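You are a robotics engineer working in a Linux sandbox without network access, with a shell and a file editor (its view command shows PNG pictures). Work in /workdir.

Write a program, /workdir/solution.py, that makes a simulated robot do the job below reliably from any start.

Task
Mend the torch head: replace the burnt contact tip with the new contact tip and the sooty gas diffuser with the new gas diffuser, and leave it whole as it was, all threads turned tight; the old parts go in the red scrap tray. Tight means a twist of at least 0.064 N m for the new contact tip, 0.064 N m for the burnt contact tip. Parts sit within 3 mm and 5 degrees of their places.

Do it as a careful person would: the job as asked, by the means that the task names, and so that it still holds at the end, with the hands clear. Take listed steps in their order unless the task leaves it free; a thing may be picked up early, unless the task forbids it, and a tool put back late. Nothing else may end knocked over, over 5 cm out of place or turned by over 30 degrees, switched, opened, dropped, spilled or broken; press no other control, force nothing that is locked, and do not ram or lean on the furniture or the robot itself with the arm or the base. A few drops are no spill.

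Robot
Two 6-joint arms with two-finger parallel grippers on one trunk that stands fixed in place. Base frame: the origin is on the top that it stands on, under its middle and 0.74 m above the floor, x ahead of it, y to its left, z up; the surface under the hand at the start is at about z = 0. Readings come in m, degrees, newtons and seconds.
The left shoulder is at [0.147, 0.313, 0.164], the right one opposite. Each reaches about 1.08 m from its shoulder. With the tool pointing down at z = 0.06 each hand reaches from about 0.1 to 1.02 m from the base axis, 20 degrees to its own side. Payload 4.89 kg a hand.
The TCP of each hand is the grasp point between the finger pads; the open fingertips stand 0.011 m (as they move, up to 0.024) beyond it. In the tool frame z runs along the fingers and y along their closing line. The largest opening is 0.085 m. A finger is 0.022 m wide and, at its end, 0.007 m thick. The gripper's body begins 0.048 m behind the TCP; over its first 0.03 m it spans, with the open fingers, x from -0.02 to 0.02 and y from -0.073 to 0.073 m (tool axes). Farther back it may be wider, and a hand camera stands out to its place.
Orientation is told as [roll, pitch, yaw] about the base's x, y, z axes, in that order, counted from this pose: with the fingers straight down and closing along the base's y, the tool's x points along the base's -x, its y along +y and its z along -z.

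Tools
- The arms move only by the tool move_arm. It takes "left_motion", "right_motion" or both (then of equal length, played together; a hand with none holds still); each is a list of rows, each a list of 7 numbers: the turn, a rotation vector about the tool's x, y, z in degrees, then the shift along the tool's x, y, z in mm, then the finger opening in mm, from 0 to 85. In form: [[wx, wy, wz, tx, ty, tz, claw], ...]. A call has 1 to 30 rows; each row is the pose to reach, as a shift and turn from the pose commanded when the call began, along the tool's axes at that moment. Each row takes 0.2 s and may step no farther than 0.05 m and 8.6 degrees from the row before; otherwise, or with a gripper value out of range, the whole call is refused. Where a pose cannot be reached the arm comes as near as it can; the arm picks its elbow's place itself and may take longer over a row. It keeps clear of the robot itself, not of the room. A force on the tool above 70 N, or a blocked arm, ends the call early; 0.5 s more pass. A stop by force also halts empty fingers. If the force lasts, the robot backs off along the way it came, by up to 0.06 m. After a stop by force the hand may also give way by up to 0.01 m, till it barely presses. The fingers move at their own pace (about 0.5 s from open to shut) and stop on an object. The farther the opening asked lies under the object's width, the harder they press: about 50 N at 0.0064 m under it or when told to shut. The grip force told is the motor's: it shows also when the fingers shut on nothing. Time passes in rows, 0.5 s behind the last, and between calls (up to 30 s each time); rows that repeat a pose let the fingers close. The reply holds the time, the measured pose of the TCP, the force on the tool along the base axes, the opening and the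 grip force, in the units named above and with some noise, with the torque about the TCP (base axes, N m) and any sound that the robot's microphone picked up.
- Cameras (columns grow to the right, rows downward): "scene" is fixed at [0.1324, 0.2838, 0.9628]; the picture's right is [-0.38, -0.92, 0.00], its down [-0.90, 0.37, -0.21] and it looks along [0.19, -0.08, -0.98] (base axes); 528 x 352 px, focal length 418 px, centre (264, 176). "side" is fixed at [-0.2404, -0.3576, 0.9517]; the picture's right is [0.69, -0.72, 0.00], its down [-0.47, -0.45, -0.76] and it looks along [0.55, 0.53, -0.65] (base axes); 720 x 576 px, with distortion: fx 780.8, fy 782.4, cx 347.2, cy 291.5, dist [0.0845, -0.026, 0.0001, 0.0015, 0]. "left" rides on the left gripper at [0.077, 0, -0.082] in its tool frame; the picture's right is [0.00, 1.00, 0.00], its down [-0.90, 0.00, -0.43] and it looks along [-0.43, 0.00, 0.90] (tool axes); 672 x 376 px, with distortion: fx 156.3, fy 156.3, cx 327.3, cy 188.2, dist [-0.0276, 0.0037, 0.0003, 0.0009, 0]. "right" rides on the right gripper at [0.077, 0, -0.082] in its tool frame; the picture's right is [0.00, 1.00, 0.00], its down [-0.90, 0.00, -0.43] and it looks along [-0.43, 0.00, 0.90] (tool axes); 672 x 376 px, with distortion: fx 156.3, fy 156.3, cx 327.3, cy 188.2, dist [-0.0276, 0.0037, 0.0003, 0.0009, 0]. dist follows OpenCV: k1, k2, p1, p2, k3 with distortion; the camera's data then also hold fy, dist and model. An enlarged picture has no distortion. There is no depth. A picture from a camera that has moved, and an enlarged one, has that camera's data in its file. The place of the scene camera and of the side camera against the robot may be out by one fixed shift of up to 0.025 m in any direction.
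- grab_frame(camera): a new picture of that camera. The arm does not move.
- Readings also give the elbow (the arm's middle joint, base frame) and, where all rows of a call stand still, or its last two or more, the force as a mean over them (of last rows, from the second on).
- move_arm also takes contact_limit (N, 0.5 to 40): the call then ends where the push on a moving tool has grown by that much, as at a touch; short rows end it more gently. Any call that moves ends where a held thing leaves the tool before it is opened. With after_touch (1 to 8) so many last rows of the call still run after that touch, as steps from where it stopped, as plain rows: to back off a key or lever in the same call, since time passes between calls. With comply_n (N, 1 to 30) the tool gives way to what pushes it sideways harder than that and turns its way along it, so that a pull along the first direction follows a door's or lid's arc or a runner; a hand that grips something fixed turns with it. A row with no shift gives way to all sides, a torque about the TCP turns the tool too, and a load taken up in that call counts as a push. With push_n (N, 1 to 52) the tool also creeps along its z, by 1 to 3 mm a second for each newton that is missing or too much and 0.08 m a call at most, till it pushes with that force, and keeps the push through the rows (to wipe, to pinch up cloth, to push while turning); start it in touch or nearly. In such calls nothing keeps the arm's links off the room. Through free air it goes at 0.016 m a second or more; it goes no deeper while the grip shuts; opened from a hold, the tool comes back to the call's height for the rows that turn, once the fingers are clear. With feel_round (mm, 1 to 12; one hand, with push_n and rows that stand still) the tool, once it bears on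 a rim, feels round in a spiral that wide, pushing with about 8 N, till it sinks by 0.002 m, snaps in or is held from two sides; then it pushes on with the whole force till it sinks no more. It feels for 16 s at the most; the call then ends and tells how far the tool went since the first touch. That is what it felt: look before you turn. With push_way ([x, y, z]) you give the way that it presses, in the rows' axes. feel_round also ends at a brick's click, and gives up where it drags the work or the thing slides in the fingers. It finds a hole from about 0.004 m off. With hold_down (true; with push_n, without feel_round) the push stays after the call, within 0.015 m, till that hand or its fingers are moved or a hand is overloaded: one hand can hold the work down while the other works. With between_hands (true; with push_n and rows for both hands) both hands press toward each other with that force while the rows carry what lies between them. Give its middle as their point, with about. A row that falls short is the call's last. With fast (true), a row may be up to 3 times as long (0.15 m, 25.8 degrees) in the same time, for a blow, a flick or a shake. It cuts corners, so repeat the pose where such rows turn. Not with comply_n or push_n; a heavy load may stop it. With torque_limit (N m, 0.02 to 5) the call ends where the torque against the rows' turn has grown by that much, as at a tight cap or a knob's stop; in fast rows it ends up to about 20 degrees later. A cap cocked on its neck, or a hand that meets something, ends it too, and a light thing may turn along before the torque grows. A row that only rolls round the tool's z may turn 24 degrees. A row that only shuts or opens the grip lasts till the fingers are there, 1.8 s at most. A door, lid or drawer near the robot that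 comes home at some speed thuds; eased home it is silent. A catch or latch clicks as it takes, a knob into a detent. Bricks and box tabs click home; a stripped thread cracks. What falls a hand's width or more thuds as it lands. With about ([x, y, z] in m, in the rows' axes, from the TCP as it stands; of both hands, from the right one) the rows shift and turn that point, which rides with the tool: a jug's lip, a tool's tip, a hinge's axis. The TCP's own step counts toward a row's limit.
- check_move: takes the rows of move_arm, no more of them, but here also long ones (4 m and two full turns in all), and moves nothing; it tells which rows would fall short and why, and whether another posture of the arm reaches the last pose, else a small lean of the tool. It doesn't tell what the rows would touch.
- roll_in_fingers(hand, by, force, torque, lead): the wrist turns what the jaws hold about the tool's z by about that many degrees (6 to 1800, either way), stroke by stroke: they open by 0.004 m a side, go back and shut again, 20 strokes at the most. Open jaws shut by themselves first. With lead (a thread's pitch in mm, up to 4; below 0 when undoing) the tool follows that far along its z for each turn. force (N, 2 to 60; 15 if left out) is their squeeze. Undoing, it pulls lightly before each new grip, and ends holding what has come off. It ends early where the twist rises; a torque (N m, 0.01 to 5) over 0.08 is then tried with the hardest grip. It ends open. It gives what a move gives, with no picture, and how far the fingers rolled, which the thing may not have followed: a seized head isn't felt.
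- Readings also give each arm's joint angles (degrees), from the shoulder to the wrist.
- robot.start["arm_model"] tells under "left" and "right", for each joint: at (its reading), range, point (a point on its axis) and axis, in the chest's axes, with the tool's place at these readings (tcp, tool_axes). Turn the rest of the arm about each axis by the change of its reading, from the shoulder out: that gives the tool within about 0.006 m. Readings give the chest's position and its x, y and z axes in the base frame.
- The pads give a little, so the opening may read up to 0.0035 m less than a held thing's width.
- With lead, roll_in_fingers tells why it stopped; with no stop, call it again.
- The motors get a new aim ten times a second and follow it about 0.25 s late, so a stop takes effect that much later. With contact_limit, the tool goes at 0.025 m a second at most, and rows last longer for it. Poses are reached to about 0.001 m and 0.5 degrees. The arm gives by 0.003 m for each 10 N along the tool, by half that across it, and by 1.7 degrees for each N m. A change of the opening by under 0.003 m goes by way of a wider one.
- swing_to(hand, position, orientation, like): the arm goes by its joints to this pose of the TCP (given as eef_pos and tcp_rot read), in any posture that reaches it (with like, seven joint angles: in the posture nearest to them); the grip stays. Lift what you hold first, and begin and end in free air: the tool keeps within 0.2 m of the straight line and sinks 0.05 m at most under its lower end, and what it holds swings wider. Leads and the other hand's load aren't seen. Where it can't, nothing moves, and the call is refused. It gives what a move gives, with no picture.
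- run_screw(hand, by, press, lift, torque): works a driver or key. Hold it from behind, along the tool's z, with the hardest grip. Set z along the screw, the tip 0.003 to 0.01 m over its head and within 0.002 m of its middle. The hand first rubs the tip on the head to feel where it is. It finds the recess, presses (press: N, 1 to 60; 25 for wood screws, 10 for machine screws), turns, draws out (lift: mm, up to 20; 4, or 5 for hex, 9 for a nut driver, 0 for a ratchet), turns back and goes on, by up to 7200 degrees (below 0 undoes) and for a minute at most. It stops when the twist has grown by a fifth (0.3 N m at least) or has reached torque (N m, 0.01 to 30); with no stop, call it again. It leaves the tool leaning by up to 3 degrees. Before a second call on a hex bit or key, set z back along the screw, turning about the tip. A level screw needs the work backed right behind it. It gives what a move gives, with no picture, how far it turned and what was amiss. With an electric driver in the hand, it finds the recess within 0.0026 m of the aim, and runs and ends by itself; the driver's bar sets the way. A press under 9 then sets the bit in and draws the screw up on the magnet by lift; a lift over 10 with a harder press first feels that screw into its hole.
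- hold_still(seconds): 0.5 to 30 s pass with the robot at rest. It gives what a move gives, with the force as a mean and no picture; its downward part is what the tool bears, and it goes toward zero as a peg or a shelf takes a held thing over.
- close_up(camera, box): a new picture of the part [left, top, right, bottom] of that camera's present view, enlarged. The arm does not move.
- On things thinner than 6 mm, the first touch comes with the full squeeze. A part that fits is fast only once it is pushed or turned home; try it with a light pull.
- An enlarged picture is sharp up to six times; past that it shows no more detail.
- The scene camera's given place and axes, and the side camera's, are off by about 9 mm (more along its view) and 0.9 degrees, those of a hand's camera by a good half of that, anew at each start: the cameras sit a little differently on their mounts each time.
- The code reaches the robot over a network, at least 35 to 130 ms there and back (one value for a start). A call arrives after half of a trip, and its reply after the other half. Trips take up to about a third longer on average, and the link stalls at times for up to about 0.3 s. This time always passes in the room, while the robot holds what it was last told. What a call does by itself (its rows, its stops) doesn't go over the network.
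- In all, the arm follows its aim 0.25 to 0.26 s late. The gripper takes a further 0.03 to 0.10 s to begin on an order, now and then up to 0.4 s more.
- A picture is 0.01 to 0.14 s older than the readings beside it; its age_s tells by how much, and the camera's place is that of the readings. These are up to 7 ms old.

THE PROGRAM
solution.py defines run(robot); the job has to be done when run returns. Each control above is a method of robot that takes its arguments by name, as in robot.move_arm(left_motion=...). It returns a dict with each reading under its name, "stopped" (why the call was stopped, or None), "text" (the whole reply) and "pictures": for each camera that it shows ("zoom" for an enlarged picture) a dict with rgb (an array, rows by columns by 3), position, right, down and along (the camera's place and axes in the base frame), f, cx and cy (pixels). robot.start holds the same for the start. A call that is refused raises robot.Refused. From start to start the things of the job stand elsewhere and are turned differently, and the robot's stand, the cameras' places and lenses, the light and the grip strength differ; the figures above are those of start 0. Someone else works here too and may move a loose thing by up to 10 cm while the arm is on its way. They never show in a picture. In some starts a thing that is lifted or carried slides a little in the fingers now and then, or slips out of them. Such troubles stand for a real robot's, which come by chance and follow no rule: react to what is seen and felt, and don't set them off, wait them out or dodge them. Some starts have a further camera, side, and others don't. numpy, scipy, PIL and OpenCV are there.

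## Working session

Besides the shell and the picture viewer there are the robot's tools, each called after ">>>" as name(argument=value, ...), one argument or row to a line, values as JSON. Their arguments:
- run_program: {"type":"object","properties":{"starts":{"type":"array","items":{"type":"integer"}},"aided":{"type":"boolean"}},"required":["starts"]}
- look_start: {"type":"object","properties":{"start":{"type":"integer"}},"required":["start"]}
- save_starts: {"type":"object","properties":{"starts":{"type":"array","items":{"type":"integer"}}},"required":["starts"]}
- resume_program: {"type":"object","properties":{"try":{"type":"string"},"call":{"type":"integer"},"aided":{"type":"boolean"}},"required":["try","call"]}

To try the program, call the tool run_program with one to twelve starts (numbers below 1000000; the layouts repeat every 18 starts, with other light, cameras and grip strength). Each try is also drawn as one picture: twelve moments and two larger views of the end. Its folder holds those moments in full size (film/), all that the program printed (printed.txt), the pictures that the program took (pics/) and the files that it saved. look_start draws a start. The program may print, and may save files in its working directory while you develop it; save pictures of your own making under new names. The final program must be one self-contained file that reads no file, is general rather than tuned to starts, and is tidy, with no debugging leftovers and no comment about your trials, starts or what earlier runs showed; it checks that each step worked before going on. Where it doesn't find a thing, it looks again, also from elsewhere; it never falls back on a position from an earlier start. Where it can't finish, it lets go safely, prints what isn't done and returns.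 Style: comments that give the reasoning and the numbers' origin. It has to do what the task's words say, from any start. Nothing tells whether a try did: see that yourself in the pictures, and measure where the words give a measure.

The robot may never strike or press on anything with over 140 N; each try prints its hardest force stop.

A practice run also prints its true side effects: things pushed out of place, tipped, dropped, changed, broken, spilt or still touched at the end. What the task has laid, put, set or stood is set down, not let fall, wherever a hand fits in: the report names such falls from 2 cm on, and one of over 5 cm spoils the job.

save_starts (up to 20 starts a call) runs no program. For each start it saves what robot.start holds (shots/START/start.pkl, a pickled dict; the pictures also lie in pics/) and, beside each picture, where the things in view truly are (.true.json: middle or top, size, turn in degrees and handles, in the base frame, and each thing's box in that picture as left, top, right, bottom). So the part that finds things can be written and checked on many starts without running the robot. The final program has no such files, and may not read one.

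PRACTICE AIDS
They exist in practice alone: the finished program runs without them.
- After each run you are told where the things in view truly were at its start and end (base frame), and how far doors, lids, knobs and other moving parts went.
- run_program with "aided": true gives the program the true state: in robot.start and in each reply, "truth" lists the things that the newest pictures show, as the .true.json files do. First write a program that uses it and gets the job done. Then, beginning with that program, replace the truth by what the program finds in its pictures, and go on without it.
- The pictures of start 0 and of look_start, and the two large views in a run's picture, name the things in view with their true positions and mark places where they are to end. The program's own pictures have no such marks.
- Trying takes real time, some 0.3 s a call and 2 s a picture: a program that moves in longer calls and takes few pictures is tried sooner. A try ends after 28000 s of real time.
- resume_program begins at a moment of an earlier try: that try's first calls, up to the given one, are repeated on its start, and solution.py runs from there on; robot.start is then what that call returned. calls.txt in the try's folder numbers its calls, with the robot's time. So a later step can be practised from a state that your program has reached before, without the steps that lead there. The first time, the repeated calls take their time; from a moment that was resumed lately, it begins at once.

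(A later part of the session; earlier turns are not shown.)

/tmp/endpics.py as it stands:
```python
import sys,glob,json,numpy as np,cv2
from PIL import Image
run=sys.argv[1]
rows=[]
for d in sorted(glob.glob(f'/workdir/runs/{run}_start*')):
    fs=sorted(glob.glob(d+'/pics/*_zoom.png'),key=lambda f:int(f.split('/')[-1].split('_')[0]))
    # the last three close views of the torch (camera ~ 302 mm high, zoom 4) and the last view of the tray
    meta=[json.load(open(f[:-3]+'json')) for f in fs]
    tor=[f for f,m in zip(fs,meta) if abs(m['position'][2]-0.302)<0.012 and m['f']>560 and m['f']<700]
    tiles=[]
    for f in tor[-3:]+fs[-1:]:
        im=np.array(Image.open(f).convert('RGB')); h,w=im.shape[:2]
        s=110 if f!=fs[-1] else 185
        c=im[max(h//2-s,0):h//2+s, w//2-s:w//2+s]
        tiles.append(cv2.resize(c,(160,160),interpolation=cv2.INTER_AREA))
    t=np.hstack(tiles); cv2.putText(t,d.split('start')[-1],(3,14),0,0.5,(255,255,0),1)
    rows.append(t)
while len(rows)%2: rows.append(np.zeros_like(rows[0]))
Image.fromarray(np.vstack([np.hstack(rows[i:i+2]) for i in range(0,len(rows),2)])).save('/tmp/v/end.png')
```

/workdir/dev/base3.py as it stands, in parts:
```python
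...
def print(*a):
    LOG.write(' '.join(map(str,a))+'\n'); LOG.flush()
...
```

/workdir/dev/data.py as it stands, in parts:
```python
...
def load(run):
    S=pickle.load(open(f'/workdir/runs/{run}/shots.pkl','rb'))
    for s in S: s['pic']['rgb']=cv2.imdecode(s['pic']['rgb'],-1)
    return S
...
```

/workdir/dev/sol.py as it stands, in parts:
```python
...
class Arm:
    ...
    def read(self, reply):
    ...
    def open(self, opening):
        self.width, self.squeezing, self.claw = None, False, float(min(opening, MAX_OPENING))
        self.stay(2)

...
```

View /tmp/v/a.png

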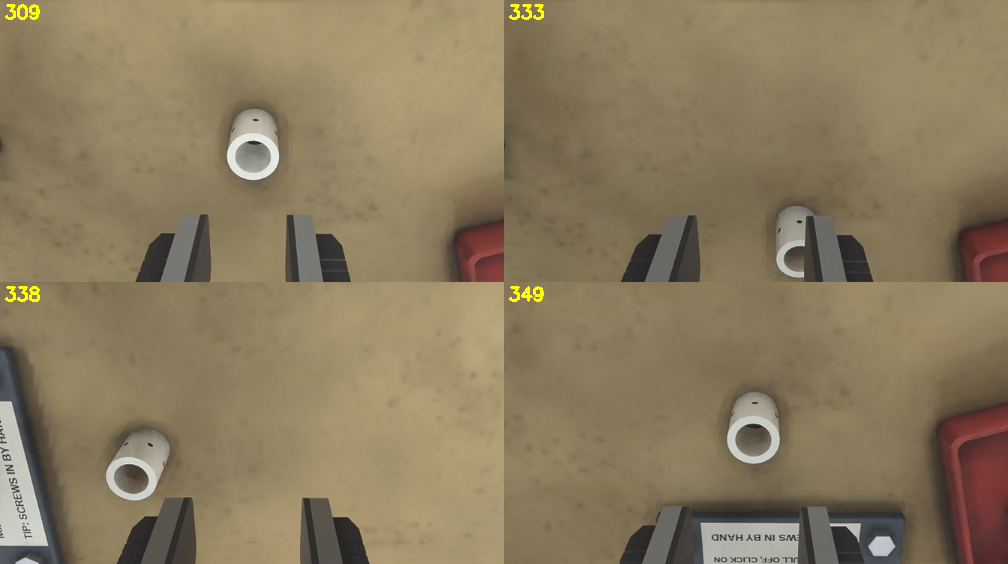

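>>> run_program(
  starts=[400014,410005,420032,430005,440014,450005,460014,470005,480014,490005,500014,510005],
  aided=false,
)

```text
start 400014: the program ran to its end; ended at 551 s after 328 calls; force stops 0; side effects: none; picture: runs/033_start400014/film.png
truly, at the start (base frame, m): new gas diffuser middle [0.444, 0.336, 0.014], turned 4.0 degrees; new contact tip middle [0.338, 0.11, 0.02], turned 30.0 degrees; shroud nozzle middle [0.385, 0.195, 0.143], turned -90.0 degrees; burnt contact tip middle [0.385, 0.195, 0.157], turned -90.0 degrees; red scrap tray top [0.333, 0.404, 0.004], turned -107.0 degrees; wooden tip block middle [0.261, 0.062, 0.007], turned -53.0 degrees; torch leaflet middle [0.61, 0.214, 0.133], turned -90.0 degrees; red scrap tray middle [0.333, 0.404, 0.011], turned -107.0 degrees
truly, at the end (base frame, m): new gas diffuser middle [0.385, 0.196, 0.141], turned 4.0 degrees; new contact tip middle [0.385, 0.195, 0.157], turned 126.0 degrees; shroud nozzle middle [0.385, 0.195, 0.143], turned -90.0 degrees; burnt contact tip middle [0.352, 0.423, 0.024], turned 163.0 degrees; sooty gas diffuser middle [0.332, 0.404, 0.018], turned -120.0 degrees; red scrap tray top [0.333, 0.404, 0.004], turned -107.0 degrees; wooden tip block middle [0.261, 0.062, 0.007], turned -53.0 degrees; torch leaflet middle [0.61, 0.214, 0.133], turned -90.0 degrees
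the new tip is tight at 0.11 N m
done: the torch head is mended and the old parts are in the tray

start 410005: the program ran to its end; ended at 568 s after 318 calls; force stops 0; side effects: none; picture: runs/033_start410005/film.png
truly, at the start (base frame, m): new gas diffuser middle [0.336, 0.036, 0.014], turned -19.0 degrees; new contact tip middle [0.417, -0.074, 0.02], turned 97.0 degrees; shroud nozzle middle [0.385, 0.145, 0.143], turned -90.0 degrees; burnt contact tip middle [0.385, 0.145, 0.157], turned -90.0 degrees; red scrap tray top [0.42, 0.296, 0.004], turned -92.0 degrees; torch leaflet middle [0.608, 0.18, 0.133], turned -85.0 degrees; red scrap tray middle [0.42, 0.296, 0.011], turned -92.0 degrees
truly, at the end (base frame, m): new gas diffuser middle [0.385, 0.145, 0.141], turned -64.0 degrees; new contact tip middle [0.385, 0.145, 0.157], turned -89.0 degrees; shroud nozzle middle [0.385, 0.145, 0.143], turned -90.0 degrees; burnt contact tip middle [0.418, 0.271, 0.024], turned 15.0 degrees; sooty gas diffuser middle [0.419, 0.295, 0.018], turned -90.0 degrees; red scrap tray top [0.42, 0.296, 0.004], turned -92.0 degrees; torch leaflet middle [0.608, 0.18, 0.133], turned -85.0 degrees; wooden tip block middle [0.239, -0.017, 0.007], turned -99.0 degrees; red scrap tray middle [0.42, 0.296, 0.011], turned -92.0 degrees
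the new tip is tight at 0.11 N m
done: the torch head is mended and the old parts are in the tray

start 420032: the program ran to its end; ended at 564 s after 324 calls; force stops 0; side effects: none; picture: runs/033_start420032/film.png
truly, at the start (base frame, m): new gas diffuser middle [0.278, 0.035, 0.014], turned -47.0 degrees; new contact tip middle [0.429, -0.124, 0.02], turned 174.0 degrees; shroud nozzle middle [0.385, 0.095, 0.143], turned -90.0 degrees; burnt contact tip middle [0.385, 0.095, 0.157], turned -90.0 degrees; red scrap tray top [0.378, 0.248, 0.004], turned -70.0 degrees; torch leaflet middle [0.599, 0.004, 0.133], turned -85.0 degrees; wooden tip block middle [0.344, -0.002, 0.007], turned -100.0 degrees; red scrap tray middle [0.378, 0.248, 0.011], turned -70.0 degrees
truly, at the end (base frame, m): new gas diffuser middle [0.385, 0.095, 0.141], turned -47.0 degrees; new contact tip middle [0.385, 0.095, 0.157], turned -18.0 degrees; shroud nozzle middle [0.385, 0.095, 0.143], turned -90.0 degrees; burnt contact tip middle [0.358, 0.266, 0.024], turned 46.0 degrees; sooty gas diffuser middle [0.378, 0.248, 0.018], turned -60.0 degrees; red scrap tray top [0.378, 0.248, 0.004], turned -70.0 degrees; wooden tip block middle [0.344, -0.002, 0.007], turned -100.0 degrees; red scrap tray middle [0.378, 0.248, 0.011], turned -70.0 degrees; torch leaflet middle [0.599, 0.004, 0.133], turned -85.0 degrees
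the new tip is tight at 0.11 N m
done: the torch head is mended and the old parts are in the tray

start 430005: the program ran to its end; ended at 591 s after 334 calls; force stops 0; side effects: none; picture: runs/033_start430005/film.png
truly, at the start (base frame, m): new gas diffuser middle [0.204, 0.088, 0.014], turned 106.0 degrees; new contact tip middle [0.405, -0.071, 0.02], turned -29.0 degrees; shroud nozzle middle [0.385, 0.095, 0.143], turned -90.0 degrees; burnt contact tip middle [0.385, 0.095, 0.157], turned -90.0 degrees; red scrap tray top [0.299, 0.25, 0.004], turned -99.0 degrees; torch leaflet middle [0.596, 0.092, 0.133], turned -88.0 degrees; red scrap tray middle [0.299, 0.25, 0.011], turned -99.0 degrees
truly, at the end (base frame, m): new gas diffuser middle [0.385, 0.095, 0.141], turned 105.0 degrees; new contact tip middle [0.385, 0.095, 0.157], turned 136.0 degrees; shroud nozzle middle [0.385, 0.095, 0.143], turned -90.0 degrees; burnt contact tip middle [0.305, 0.224, 0.024], turned -105.0 degrees; sooty gas diffuser middle [0.299, 0.25, 0.018], turned -90.0 degrees; red scrap tray top [0.299, 0.25, 0.004], turned -99.0 degrees; torch leaflet middle [0.596, 0.092, 0.133], turned -88.0 degrees; red scrap tray middle [0.299, 0.25, 0.011], turned -99.0 degrees; wooden tip block middle [0.255, -0.068, 0.007], turned -117.0 degrees
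the new tip is tight at 0.14 N m
done: the torch head is mended and the old parts are in the tray

start 440014: the program ran to its end; ended at 594 s after 337 calls; force stops 0; side effects: none; picture: runs/033_start440014/film.png
truly, at the start (base frame, m): new gas diffuser middle [0.248, 0.129, 0.014], turned 33.0 degrees; new contact tip middle [0.366, 0.194, 0.02], turned 102.0 degrees; shroud nozzle middle [0.335, 0.095, 0.143], turned -90.0 degrees; burnt contact tip middle [0.335, 0.095, 0.157], turned -90.0 degrees; red scrap tray top [0.322, 0.29, 0.004], turned -91.0 degrees; torch leaflet middle [0.536, 0.193, 0.133], turned -88.0 degrees; wooden tip block middle [0.205, -0.065, 0.007], turned -95.0 degrees; red scrap tray middle [0.322, 0.29, 0.011], turned -91.0 degrees
truly, at the end (base frame, m): new gas diffuser middle [0.335, 0.095, 0.141], turned -7.0 degrees; new contact tip middle [0.335, 0.095, 0.157], turned 1.0 degrees; shroud nozzle middle [0.335, 0.095, 0.143], turned -90.0 degrees; burnt contact tip middle [0.322, 0.267, 0.024], turned 13.0 degrees; sooty gas diffuser middle [0.322, 0.291, 0.018], turned -90.0 degrees; red scrap tray top [0.322, 0.29, 0.004], turned -91.0 degrees; torch leaflet middle [0.536, 0.193, 0.133], turned -88.0 degrees; red scrap tray middle [0.322, 0.29, 0.011], turned -91.0 degrees
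the new tip is tight at 0.12 N m
put the new diffuser on: the fingers shut to 8.3 mm on a part of 20 mm
done: the torch head is mended and the old parts are in the tray

start 450005: the program ran to its end; ended at 538 s after 320 calls; force stops 0; side effects: none; picture: runs/033_start450005/film.png
truly, at the start (base frame, m): new gas diffuser middle [0.363, 0.21, 0.014], turned -93.0 degrees; new contact tip middle [0.19, 0.22, 0.02], turned -165.0 degrees; shroud nozzle middle [0.335, 0.095, 0.143], turned -90.0 degrees; burnt contact tip middle [0.335, 0.095, 0.157], turned -90.0 degrees; red scrap tray top [0.307, 0.307, 0.004], turned -120.0 degrees; torch leaflet middle [0.548, -0.012, 0.133], turned -99.0 degrees
truly, at the end (base frame, m): new gas diffuser middle [0.335, 0.095, 0.141], turned -46.0 degrees; new contact tip middle [0.335, 0.095, 0.157], turned 7.0 degrees; shroud nozzle middle [0.335, 0.095, 0.143], turned -90.0 degrees; burnt contact tip middle [0.295, 0.286, 0.024], turned 163.0 degrees; sooty gas diffuser middle [0.307, 0.307, 0.018], turned -119.0 degrees; red scrap tray top [0.307, 0.307, 0.004], turned -120.0 degrees; torch leaflet middle [0.548, -0.012, 0.133], turned -99.0 degrees; red scrap tray middle [0.307, 0.307, 0.011], turned -120.0 degrees; wooden tip block middle [0.178, -0.007, 0.007], turned -111.0 degrees
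the new tip is tight at 0.13 N m
done: the torch head is mended and the old parts are in the tray

start 460014: the program ran to its end; ended at 564 s after 336 calls; force stops 0; side effects: none; picture: runs/033_start460014/film.png
truly, at the start (base frame, m): new gas diffuser middle [0.286, 0.029, 0.014], turned -80.0 degrees; new contact tip middle [0.259, 0.095, 0.02], turned 131.0 degrees; shroud nozzle middle [0.385, 0.095, 0.143], turned -90.0 degrees; burnt contact tip middle [0.385, 0.095, 0.157], turned -90.0 degrees; red scrap tray top [0.352, 0.303, 0.004], turned -96.0 degrees; torch leaflet middle [0.605, 0.092, 0.133], turned -91.0 degrees; wooden tip block middle [0.445, -0.081, 0.007], turned -56.0 degrees
truly, at the end (base frame, m): new gas diffuser middle [0.385, 0.095, 0.141], turned -80.0 degrees; new contact tip middle [0.385, 0.095, 0.157], turned -64.0 degrees; shroud nozzle middle [0.385, 0.095, 0.143], turned -90.0 degrees; burnt contact tip middle [0.362, 0.279, 0.024], turned 74.0 degrees; sooty gas diffuser middle [0.352, 0.305, 0.018], turned -90.0 degrees; red scrap tray top [0.352, 0.303, 0.004], turned -96.0 degrees; torch leaflet middle [0.605, 0.092, 0.133], turned -91.0 degrees; red scrap tray middle [0.352, 0.303, 0.011], turned -96.0 degrees
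the new tip is tight at 0.13 N m
done: the torch head is mended and the old parts are in the tray

start 470005: the program ran to its end; ended at 594 s after 344 calls; force stops 0; side effects: none; picture: runs/033_start470005/film.png
truly, at the start (base frame, m): new gas diffuser middle [0.131, -0.019, 0.014], turned 53.0 degrees; new contact tip middle [0.402, -0.143, 0.02], turned 163.0 degrees; shroud nozzle middle [0.385, 0.095, 0.143], turned -90.0 degrees; burnt contact tip middle [0.385, 0.095, 0.157], turned -90.0 degrees; red scrap tray top [0.337, 0.274, 0.004], turned -110.0 degrees; torch leaflet middle [0.62, 0.139, 0.133], turned -89.0 degrees; wooden tip block middle [0.33, -0.087, 0.007], turned -111.0 degrees
truly, at the end (base frame, m): new gas diffuser middle [0.385, 0.095, 0.141], turned 112.0 degrees; new contact tip middle [0.385, 0.095, 0.157], turned -32.0 degrees; shroud nozzle middle [0.385, 0.095, 0.143], turned -90.0 degrees; burnt contact tip middle [0.356, 0.291, 0.024], turned 45.0 degrees; sooty gas diffuser middle [0.337, 0.274, 0.018], turned -120.0 degrees; red scrap tray top [0.337, 0.274, 0.004], turned -110.0 degrees; torch leaflet middle [0.62, 0.139, 0.133], turned -89.0 degrees; red scrap tray middle [0.337, 0.274, 0.011], turned -110.0 degrees; wooden tip block middle [0.33, -0.087, 0.007], turned -111.0 degrees
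the new tip is tight at 0.12 N m
done: the torch head is mended and the old parts are in the tray

start 480014: the program ran to its end; ended at 626 s after 382 calls; force stops 0; side effects: none; picture: runs/033_start480014/film.png
truly, at the start (base frame, m): new gas diffuser middle [0.25, -0.03, 0.014], turned -129.0 degrees; new contact tip middle [0.213, 0.191, 0.02], turned 29.0 degrees; shroud nozzle middle [0.335, 0.145, 0.143], turned -90.0 degrees; burnt contact tip middle [0.335, 0.145, 0.157], turned -90.0 degrees; red scrap tray top [0.317, 0.351, 0.004], turned -80.0 degrees; torch leaflet middle [0.544, 0.14, 0.133], turned -90.0 degrees
truly, at the end (base frame, m): new gas diffuser middle [0.335, 0.145, 0.141], turned -131.0 degrees; new contact tip middle [0.335, 0.145, 0.157], turned -160.0 degrees; shroud nozzle middle [0.335, 0.145, 0.143], turned -90.0 degrees; burnt contact tip middle [0.31, 0.325, 0.024], turned 75.0 degrees; sooty gas diffuser middle [0.317, 0.351, 0.018], turned -90.0 degrees; red scrap tray top [0.317, 0.351, 0.004], turned -80.0 degrees; torch leaflet middle [0.544, 0.14, 0.133], turned -90.0 degrees; wooden tip block middle [0.162, 0.091, 0.007], turned -115.0 degrees
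the new tip is tight at 0.11 N m
done: the torch head is mended and the old parts are in the tray

start 490005: the program ran to its end; ended at 553 s after 327 calls; force stops 0; side effects: none; picture: runs/033_start490005/film.png
truly, at the start (base frame, m): new gas diffuser middle [0.189, 0.115, 0.014], turned -154.0 degrees; new contact tip middle [0.229, 0.121, 0.02], turned 99.0 degrees; shroud nozzle middle [0.335, 0.145, 0.143], turned -90.0 degrees; burnt contact tip middle [0.335, 0.145, 0.157], turned -90.0 degrees; red scrap tray top [0.269, 0.277, 0.004], turned -73.0 degrees; torch leaflet middle [0.57, 0.086, 0.133], turned -89.0 degrees; wooden tip block middle [0.342, -0.031, 0.007], turned -51.0 degrees
truly, at the end (base frame, m): new gas diffuser middle [0.335, 0.145, 0.141], turned -154.0 degrees; new contact tip middle [0.335, 0.145, 0.157], turned -87.0 degrees; shroud nozzle middle [0.335, 0.145, 0.143], turned -90.0 degrees; burnt contact tip middle [0.25, 0.296, 0.024], turned 43.0 degrees; sooty gas diffuser middle [0.269, 0.277, 0.018], turned -60.0 degrees; red scrap tray top [0.269, 0.277, 0.004], turned -73.0 degrees; torch leaflet middle [0.57, 0.086, 0.133], turned -89.0 degrees; wooden tip block middle [0.342, -0.031, 0.007], turned -51.0 degrees; red scrap tray middle [0.269, 0.277, 0.011], turned -73.0 degrees
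the new tip is tight at 0.13 N m
done: the torch head is mended and the old parts are in the tray

start 500014: the program ran to its end; ended at 572 s after 348 calls; force stops 0; side effects: none; picture: runs/033_start500014/film.png
truly, at the start (base frame, m): new gas diffuser middle [0.278, -0.024, 0.014], turned -149.0 degrees; new contact tip middle [0.356, 0.016, 0.02], turned 109.0 degrees; shroud nozzle middle [0.335, 0.195, 0.143], turned -90.0 degrees; burnt contact tip middle [0.335, 0.195, 0.157], turned -90.0 degrees; red scrap tray top [0.337, 0.407, 0.004], turned -85.0 degrees; torch leaflet middle [0.549, 0.24, 0.133], turned -98.0 degrees; red scrap tray middle [0.337, 0.407, 0.011], turned -85.0 degrees; wooden tip block middle [0.299, 0.049, 0.007], turned -63.0 degrees
truly, at the end (base frame, m): new gas diffuser middle [0.335, 0.195, 0.141], turned 166.0 degrees; new contact tip middle [0.335, 0.195, 0.157], turned -61.0 degrees; shroud nozzle middle [0.335, 0.195, 0.143], turned -90.0 degrees; burnt contact tip middle [0.322, 0.43, 0.024], turned 39.0 degrees; sooty gas diffuser middle [0.335, 0.406, 0.018], turned -90.0 degrees; red scrap tray top [0.337, 0.407, 0.004], turned -85.0 degrees; torch leaflet middle [0.549, 0.24, 0.133], turned -98.0 degrees; wooden tip block middle [0.299, 0.049, 0.007], turned -63.0 degrees
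the new tip is tight at 0.18 N m
done: the torch head is mended and the old parts are in the tray

start 510005: the program ran to its end; ended at 578 s after 327 calls; force stops 0; side effects: none; picture: runs/033_start510005/film.png
truly, at the start (base frame, m): new gas diffuser middle [0.291, -0.151, 0.014], turned 21.0 degrees; new contact tip middle [0.43, -0.094, 0.02], turned -120.0 degrees; shroud nozzle middle [0.385, 0.095, 0.143], turned -90.0 degrees; burnt contact tip middle [0.385, 0.095, 0.157], turned -90.0 degrees; red scrap tray top [0.331, 0.245, 0.004], turned -112.0 degrees; torch leaflet middle [0.625, 0.139, 0.133], turned -89.0 degrees; red scrap tray middle [0.331, 0.245, 0.011], turned -112.0 degrees; blue hose plug middle [0.551, -0.375, 0.008], turned -90.0 degrees
truly, at the end (base frame, m): new gas diffuser middle [0.385, 0.095, 0.141], turned 20.0 degrees; new contact tip middle [0.385, 0.095, 0.157], turned 45.0 degrees; shroud nozzle middle [0.385, 0.095, 0.143], turned -90.0 degrees; burnt contact tip middle [0.311, 0.227, 0.024], turned 45.0 degrees; sooty gas diffuser middle [0.331, 0.246, 0.018], turned -120.0 degrees; red scrap tray top [0.331, 0.245, 0.004], turned -112.0 degrees; red scrap tray middle [0.331, 0.245, 0.011], turned -112.0 degrees; torch leaflet middle [0.625, 0.139, 0.133], turned -89.0 degrees; wooden tip block middle [0.228, 0.003, 0.007], turned -61.0 degrees
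the new tip is tight at 0.11 N m
done: the torch head is mended and the old parts are in the tray
```

```bash
cd /workdir; python3 /tmp/endpics.py 033; grep -l -i -E "crack|strip" runs/*/log.txt runs/*/printed.txt 2>/dev/null | head; grep -h "is tight at" runs/*/printed.txt | sort | uniq -c; grep -n -i "torque_limit\|twist" runs/030_start108/log.txt | tail -5 | cut -c1-260; tail -n +1 runs/030_start108/log.txt | sed -n 1,4p | cut -c1-260
```

```text
     28 the new tip is tight at 0.11 N m
     19 the new tip is tight at 0.12 N m
     11 the new tip is tight at 0.13 N m
      4 the new tip is tight at 0.14 N m
      1 the new tip is tight at 0.16 N m
      1 the new tip is tight at 0.17 N m
      1 the new tip is tight at 0.18 N m
264:   367.4 mv30 [  0.   0. 240.   0.   0.   1.   0.] {'torque_limit': 0.06} -> [385.  195.  175.7] [ -0.1   0.1 -69.3] F [-1.  -3.1  0.2] T-0.01 o11.6 g54  
275:   382.8 mv30 [  0.   0. 240.   0.   0.   1.   0.] {'torque_limit': 0.06} -> [385.  195.1 175.7] [ -0.2   0.2 -68.6] F [ 0.  -0.3  0.4] T-0.03 o11.9 g55  
284:   395.9 mv30 [  0.   0. 240.   0.   0.   1.   0.] {'torque_limit': 0.06} -> [385.1 194.8 174.5] [  0.   0. -69.] F [-2.7  1.7  0.2] T0.00 o11.5 g55  
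292:   408.4 mv30 [  0.   0. 240.   0.   0.   1.   0.] {'torque_limit': 0.06} -> [385.1 194.9 174.5] [  0.    0.2 -69. ] F [1.2 4.9 0.2] T0.00 o11.9 g55  
303:   423.5 mv30 [  0.   0. 240.   0.   0.   1.   0.] {'torque_limit': 0.06} -> [385.1 195.1 175.2] [ -0.1  -0.2 -54.9] F [-0.1 -0.4  0. ] T-0.11 o11.2 g55 stopped in row 30 (right hand): the torque grew by the amoun 
== attempt move the left arm aside t=0
== attempt find the torch t=9
 measure_torch t=9
   11.2 mv6 [ -0.    0.   -0.   44.3  62.6 -68.   85. ]  -> [340.8 121.  400.7] [ 0.  -0.1  0. ] F [0.7 0.4 0. ] T-0.01 o85.0 g0  
```

View /tmp/v/end.png

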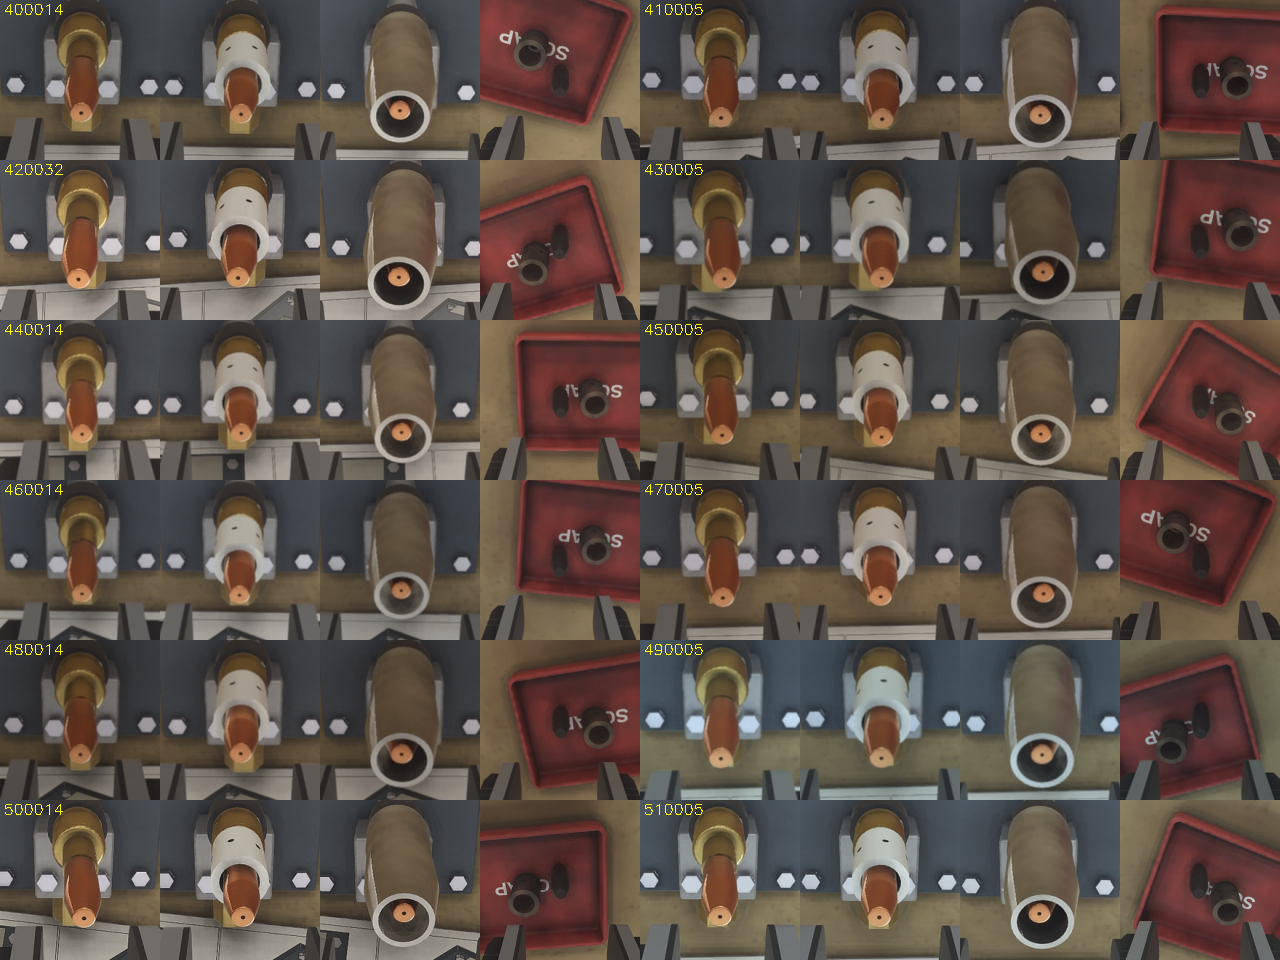

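```bash
cd /workdir && python3 - <<'EOF'
import glob,re
for f in sorted(glob.glob('runs/030_start*/log.txt')+glob.glob('runs/02[2-9]_start*/log.txt')):
    L=open(f).read().split('\n'); out=[]
    for i,l in enumerate(L):
        if "'torque_limit': 0.06" in l and 'stopped' in l:
            seq=[re.search(r' T(-?[\d.]+)',l).group(1)]
            for m in L[i+1:i+16]:
                if re.search(r'mv1 \[\s*0\.\s+0\.\s+3\.',m): seq.append(re.search(r' T(-?[\d.]+)',m).group(1))
                elif 'mv' in m: break
            out.append(re.search(r'in row (\d+)',l).group(1)+': '+' '.join(seq))
    if out: print(f.split('/')[1],' | '.join(out))
EOF
grep -h -i -o -E "heard[^.]*|sound[^.]*|microphone[^.]*" runs/030_start*/log.txt | sort | uniq -c | head
```

```text
022_start1 30: -0.06 0.09 0.06 0.13 0.08 0.12
022_start11 30: -0.05 0.07 0.09 0.11 0.10 0.10 0.13
022_start12 30: -0.10 0.12 0.13 0.08
022_start14 30: -0.06 0.08 0.09 0.08 0.09 0.17
022_start15 29: -0.10 0.14 0.08 0.11
022_start17 30: -0.07 0.09 0.04 0.12 0.05 0.12 0.18
022_start6 30: -0.07 0.08 0.06 0.04 0.10 0.04 0.21
022_start8 30: -0.11 0.13 0.12 0.22
024_start2 30: -0.09 0.08 0.09 0.14 0.13
024_start3 30: -0.09 0.05 0.12 0.14 0.09
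024_start5 30: -0.07 0.09 0.13 0.10
030_start108 30: -0.11 0.07 0.11 0.12 0.09
030_start109 30: -0.08 0.08 0.12 0.11 0.08 0.12 0.18
030_start110 30: -0.02 0.09 0.08 0.10 0.09 0.09 0.22
030_start111 30: -0.07 0.09 0.06 0.10 0.09 0.09 0.11 0.07 0.09 0.15 0.18
030_start112 30: -0.06 0.10 0.11 0.13
030_start113 29: -0.08 0.08 0.09 0.10 0.16
030_start114 29: -0.07 0.08 0.09 0.11 0.09 0.12
030_start115 30: -0.09 0.07 0.09 0.03 0.10 0.09 0.14
030_start116 30: -0.11 0.08 0.10 0.11 0.09 0.12
030_start117 30: -0.08 0.06 0.07 0.11 0.15
030_start118 30: -0.08 0.07 0.04 0.16 0.06 0.02 0.14 0.21
030_start119 30: -0.13 0.07 0.09 0.10 0.08 0.06 0.09 0.09 0.08 0.08 0.14 0.21
     12 heard: pop']
     12 heard: snap']
      3 heard: thud']
```

```bash
cd /workdir && python3 - <<'EOF'
import glob,json,numpy as np,cv2
from PIL import Image
fs=sorted(glob.glob('/workdir/runs/033_start440014/pics/*_zoom.json'),key=lambda f:int(f.split('/')[-1].split('_')[0]))
meta=[json.load(open(f)) for f in fs]
last_tip=max(i for i,m in enumerate(meta) if 440<m['f']<480 and m['position'][0]>0.39)
ims=[]
for f,m in list(zip(fs,meta))[last_tip+2:last_tip+6]:
    print(f.split('/')[-1],np.round(m['position'],3),round(m['f']))
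    im=cv2.resize(np.array(Image.open(f[:-4]+'png').convert('RGB')),(504,282)); cv2.putText(im,f.split('/')[-1][:3],(4,18),0,0.6,(255,255,0),2); ims.append(im)
Image.fromarray(np.vstack([np.hstack(ims[:2]),np.hstack(ims[2:])])).save('/tmp/v/a.png')
EOF
for r in 031_start1002 032_start18006 033_start510005; do cmp solution.py runs/$r/solution.py && echo "same as $r"; done; cat runs/03[123]_start*/printed.txt | grep -v -E "^done|is tight" | sort | uniq -c; grep -l "^done" runs/03[123]_start*/printed.txt | wc -l; grep -n -E "^(import|from) " solution.py
```

```text
261_zoom.json [0.172 0.131 0.191] 618
279_zoom.json [0.171 0.13  0.19 ] 618
284_zoom.json [0.248 0.053 0.19 ] 618
287_zoom.json [0.263 0.121 0.482] 298
same as 031_start1002
same as 032_start18006
same as 033_start510005
      2 click the nozzle on: the part has slipped out of the fingers
      1 pull the nozzle off: the part has slipped out of the fingers
      1 put the new diffuser on: the fingers shut to 8.3 mm on a part of 20 mm
      1 put the new diffuser on: the fingers shut to 8.7 mm on a part of 20 mm
      1 put the sooty diffuser in the tray: the arm fell short of its aim
      1 screw the new tip in: the part has slipped out of the fingers
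      1 set the nozzle aside: the part has slipped out of the fingers
36
13:import heapq
14:from collections import namedtuple
15:from functools import lru_cache
16:from itertools import islice, product, takewhile
18:import cv2
19:import numpy as np
20:from scipy.optimize import least_squares
21:from scipy.spatial.transform import Rotation
```

View /tmp/v/a.png

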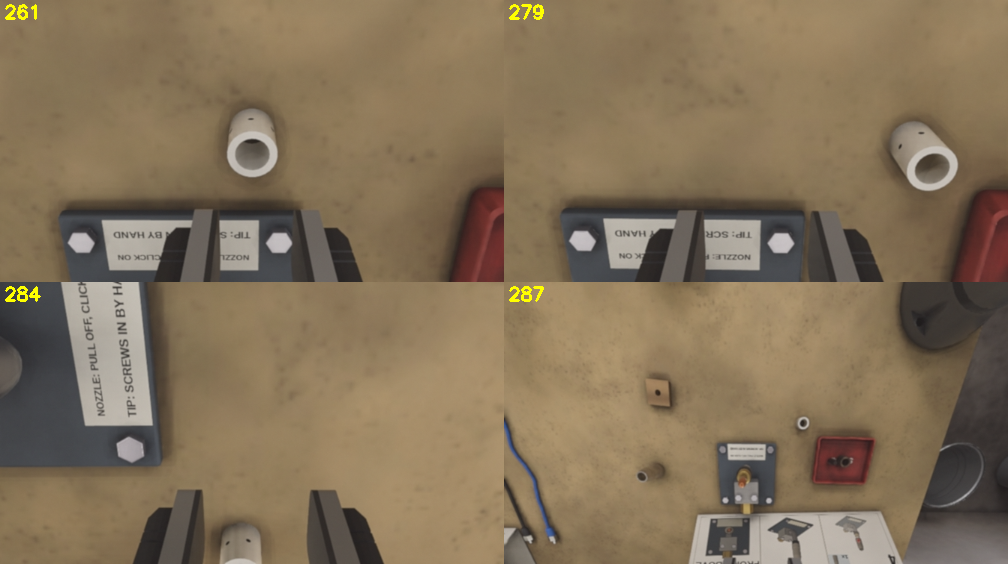

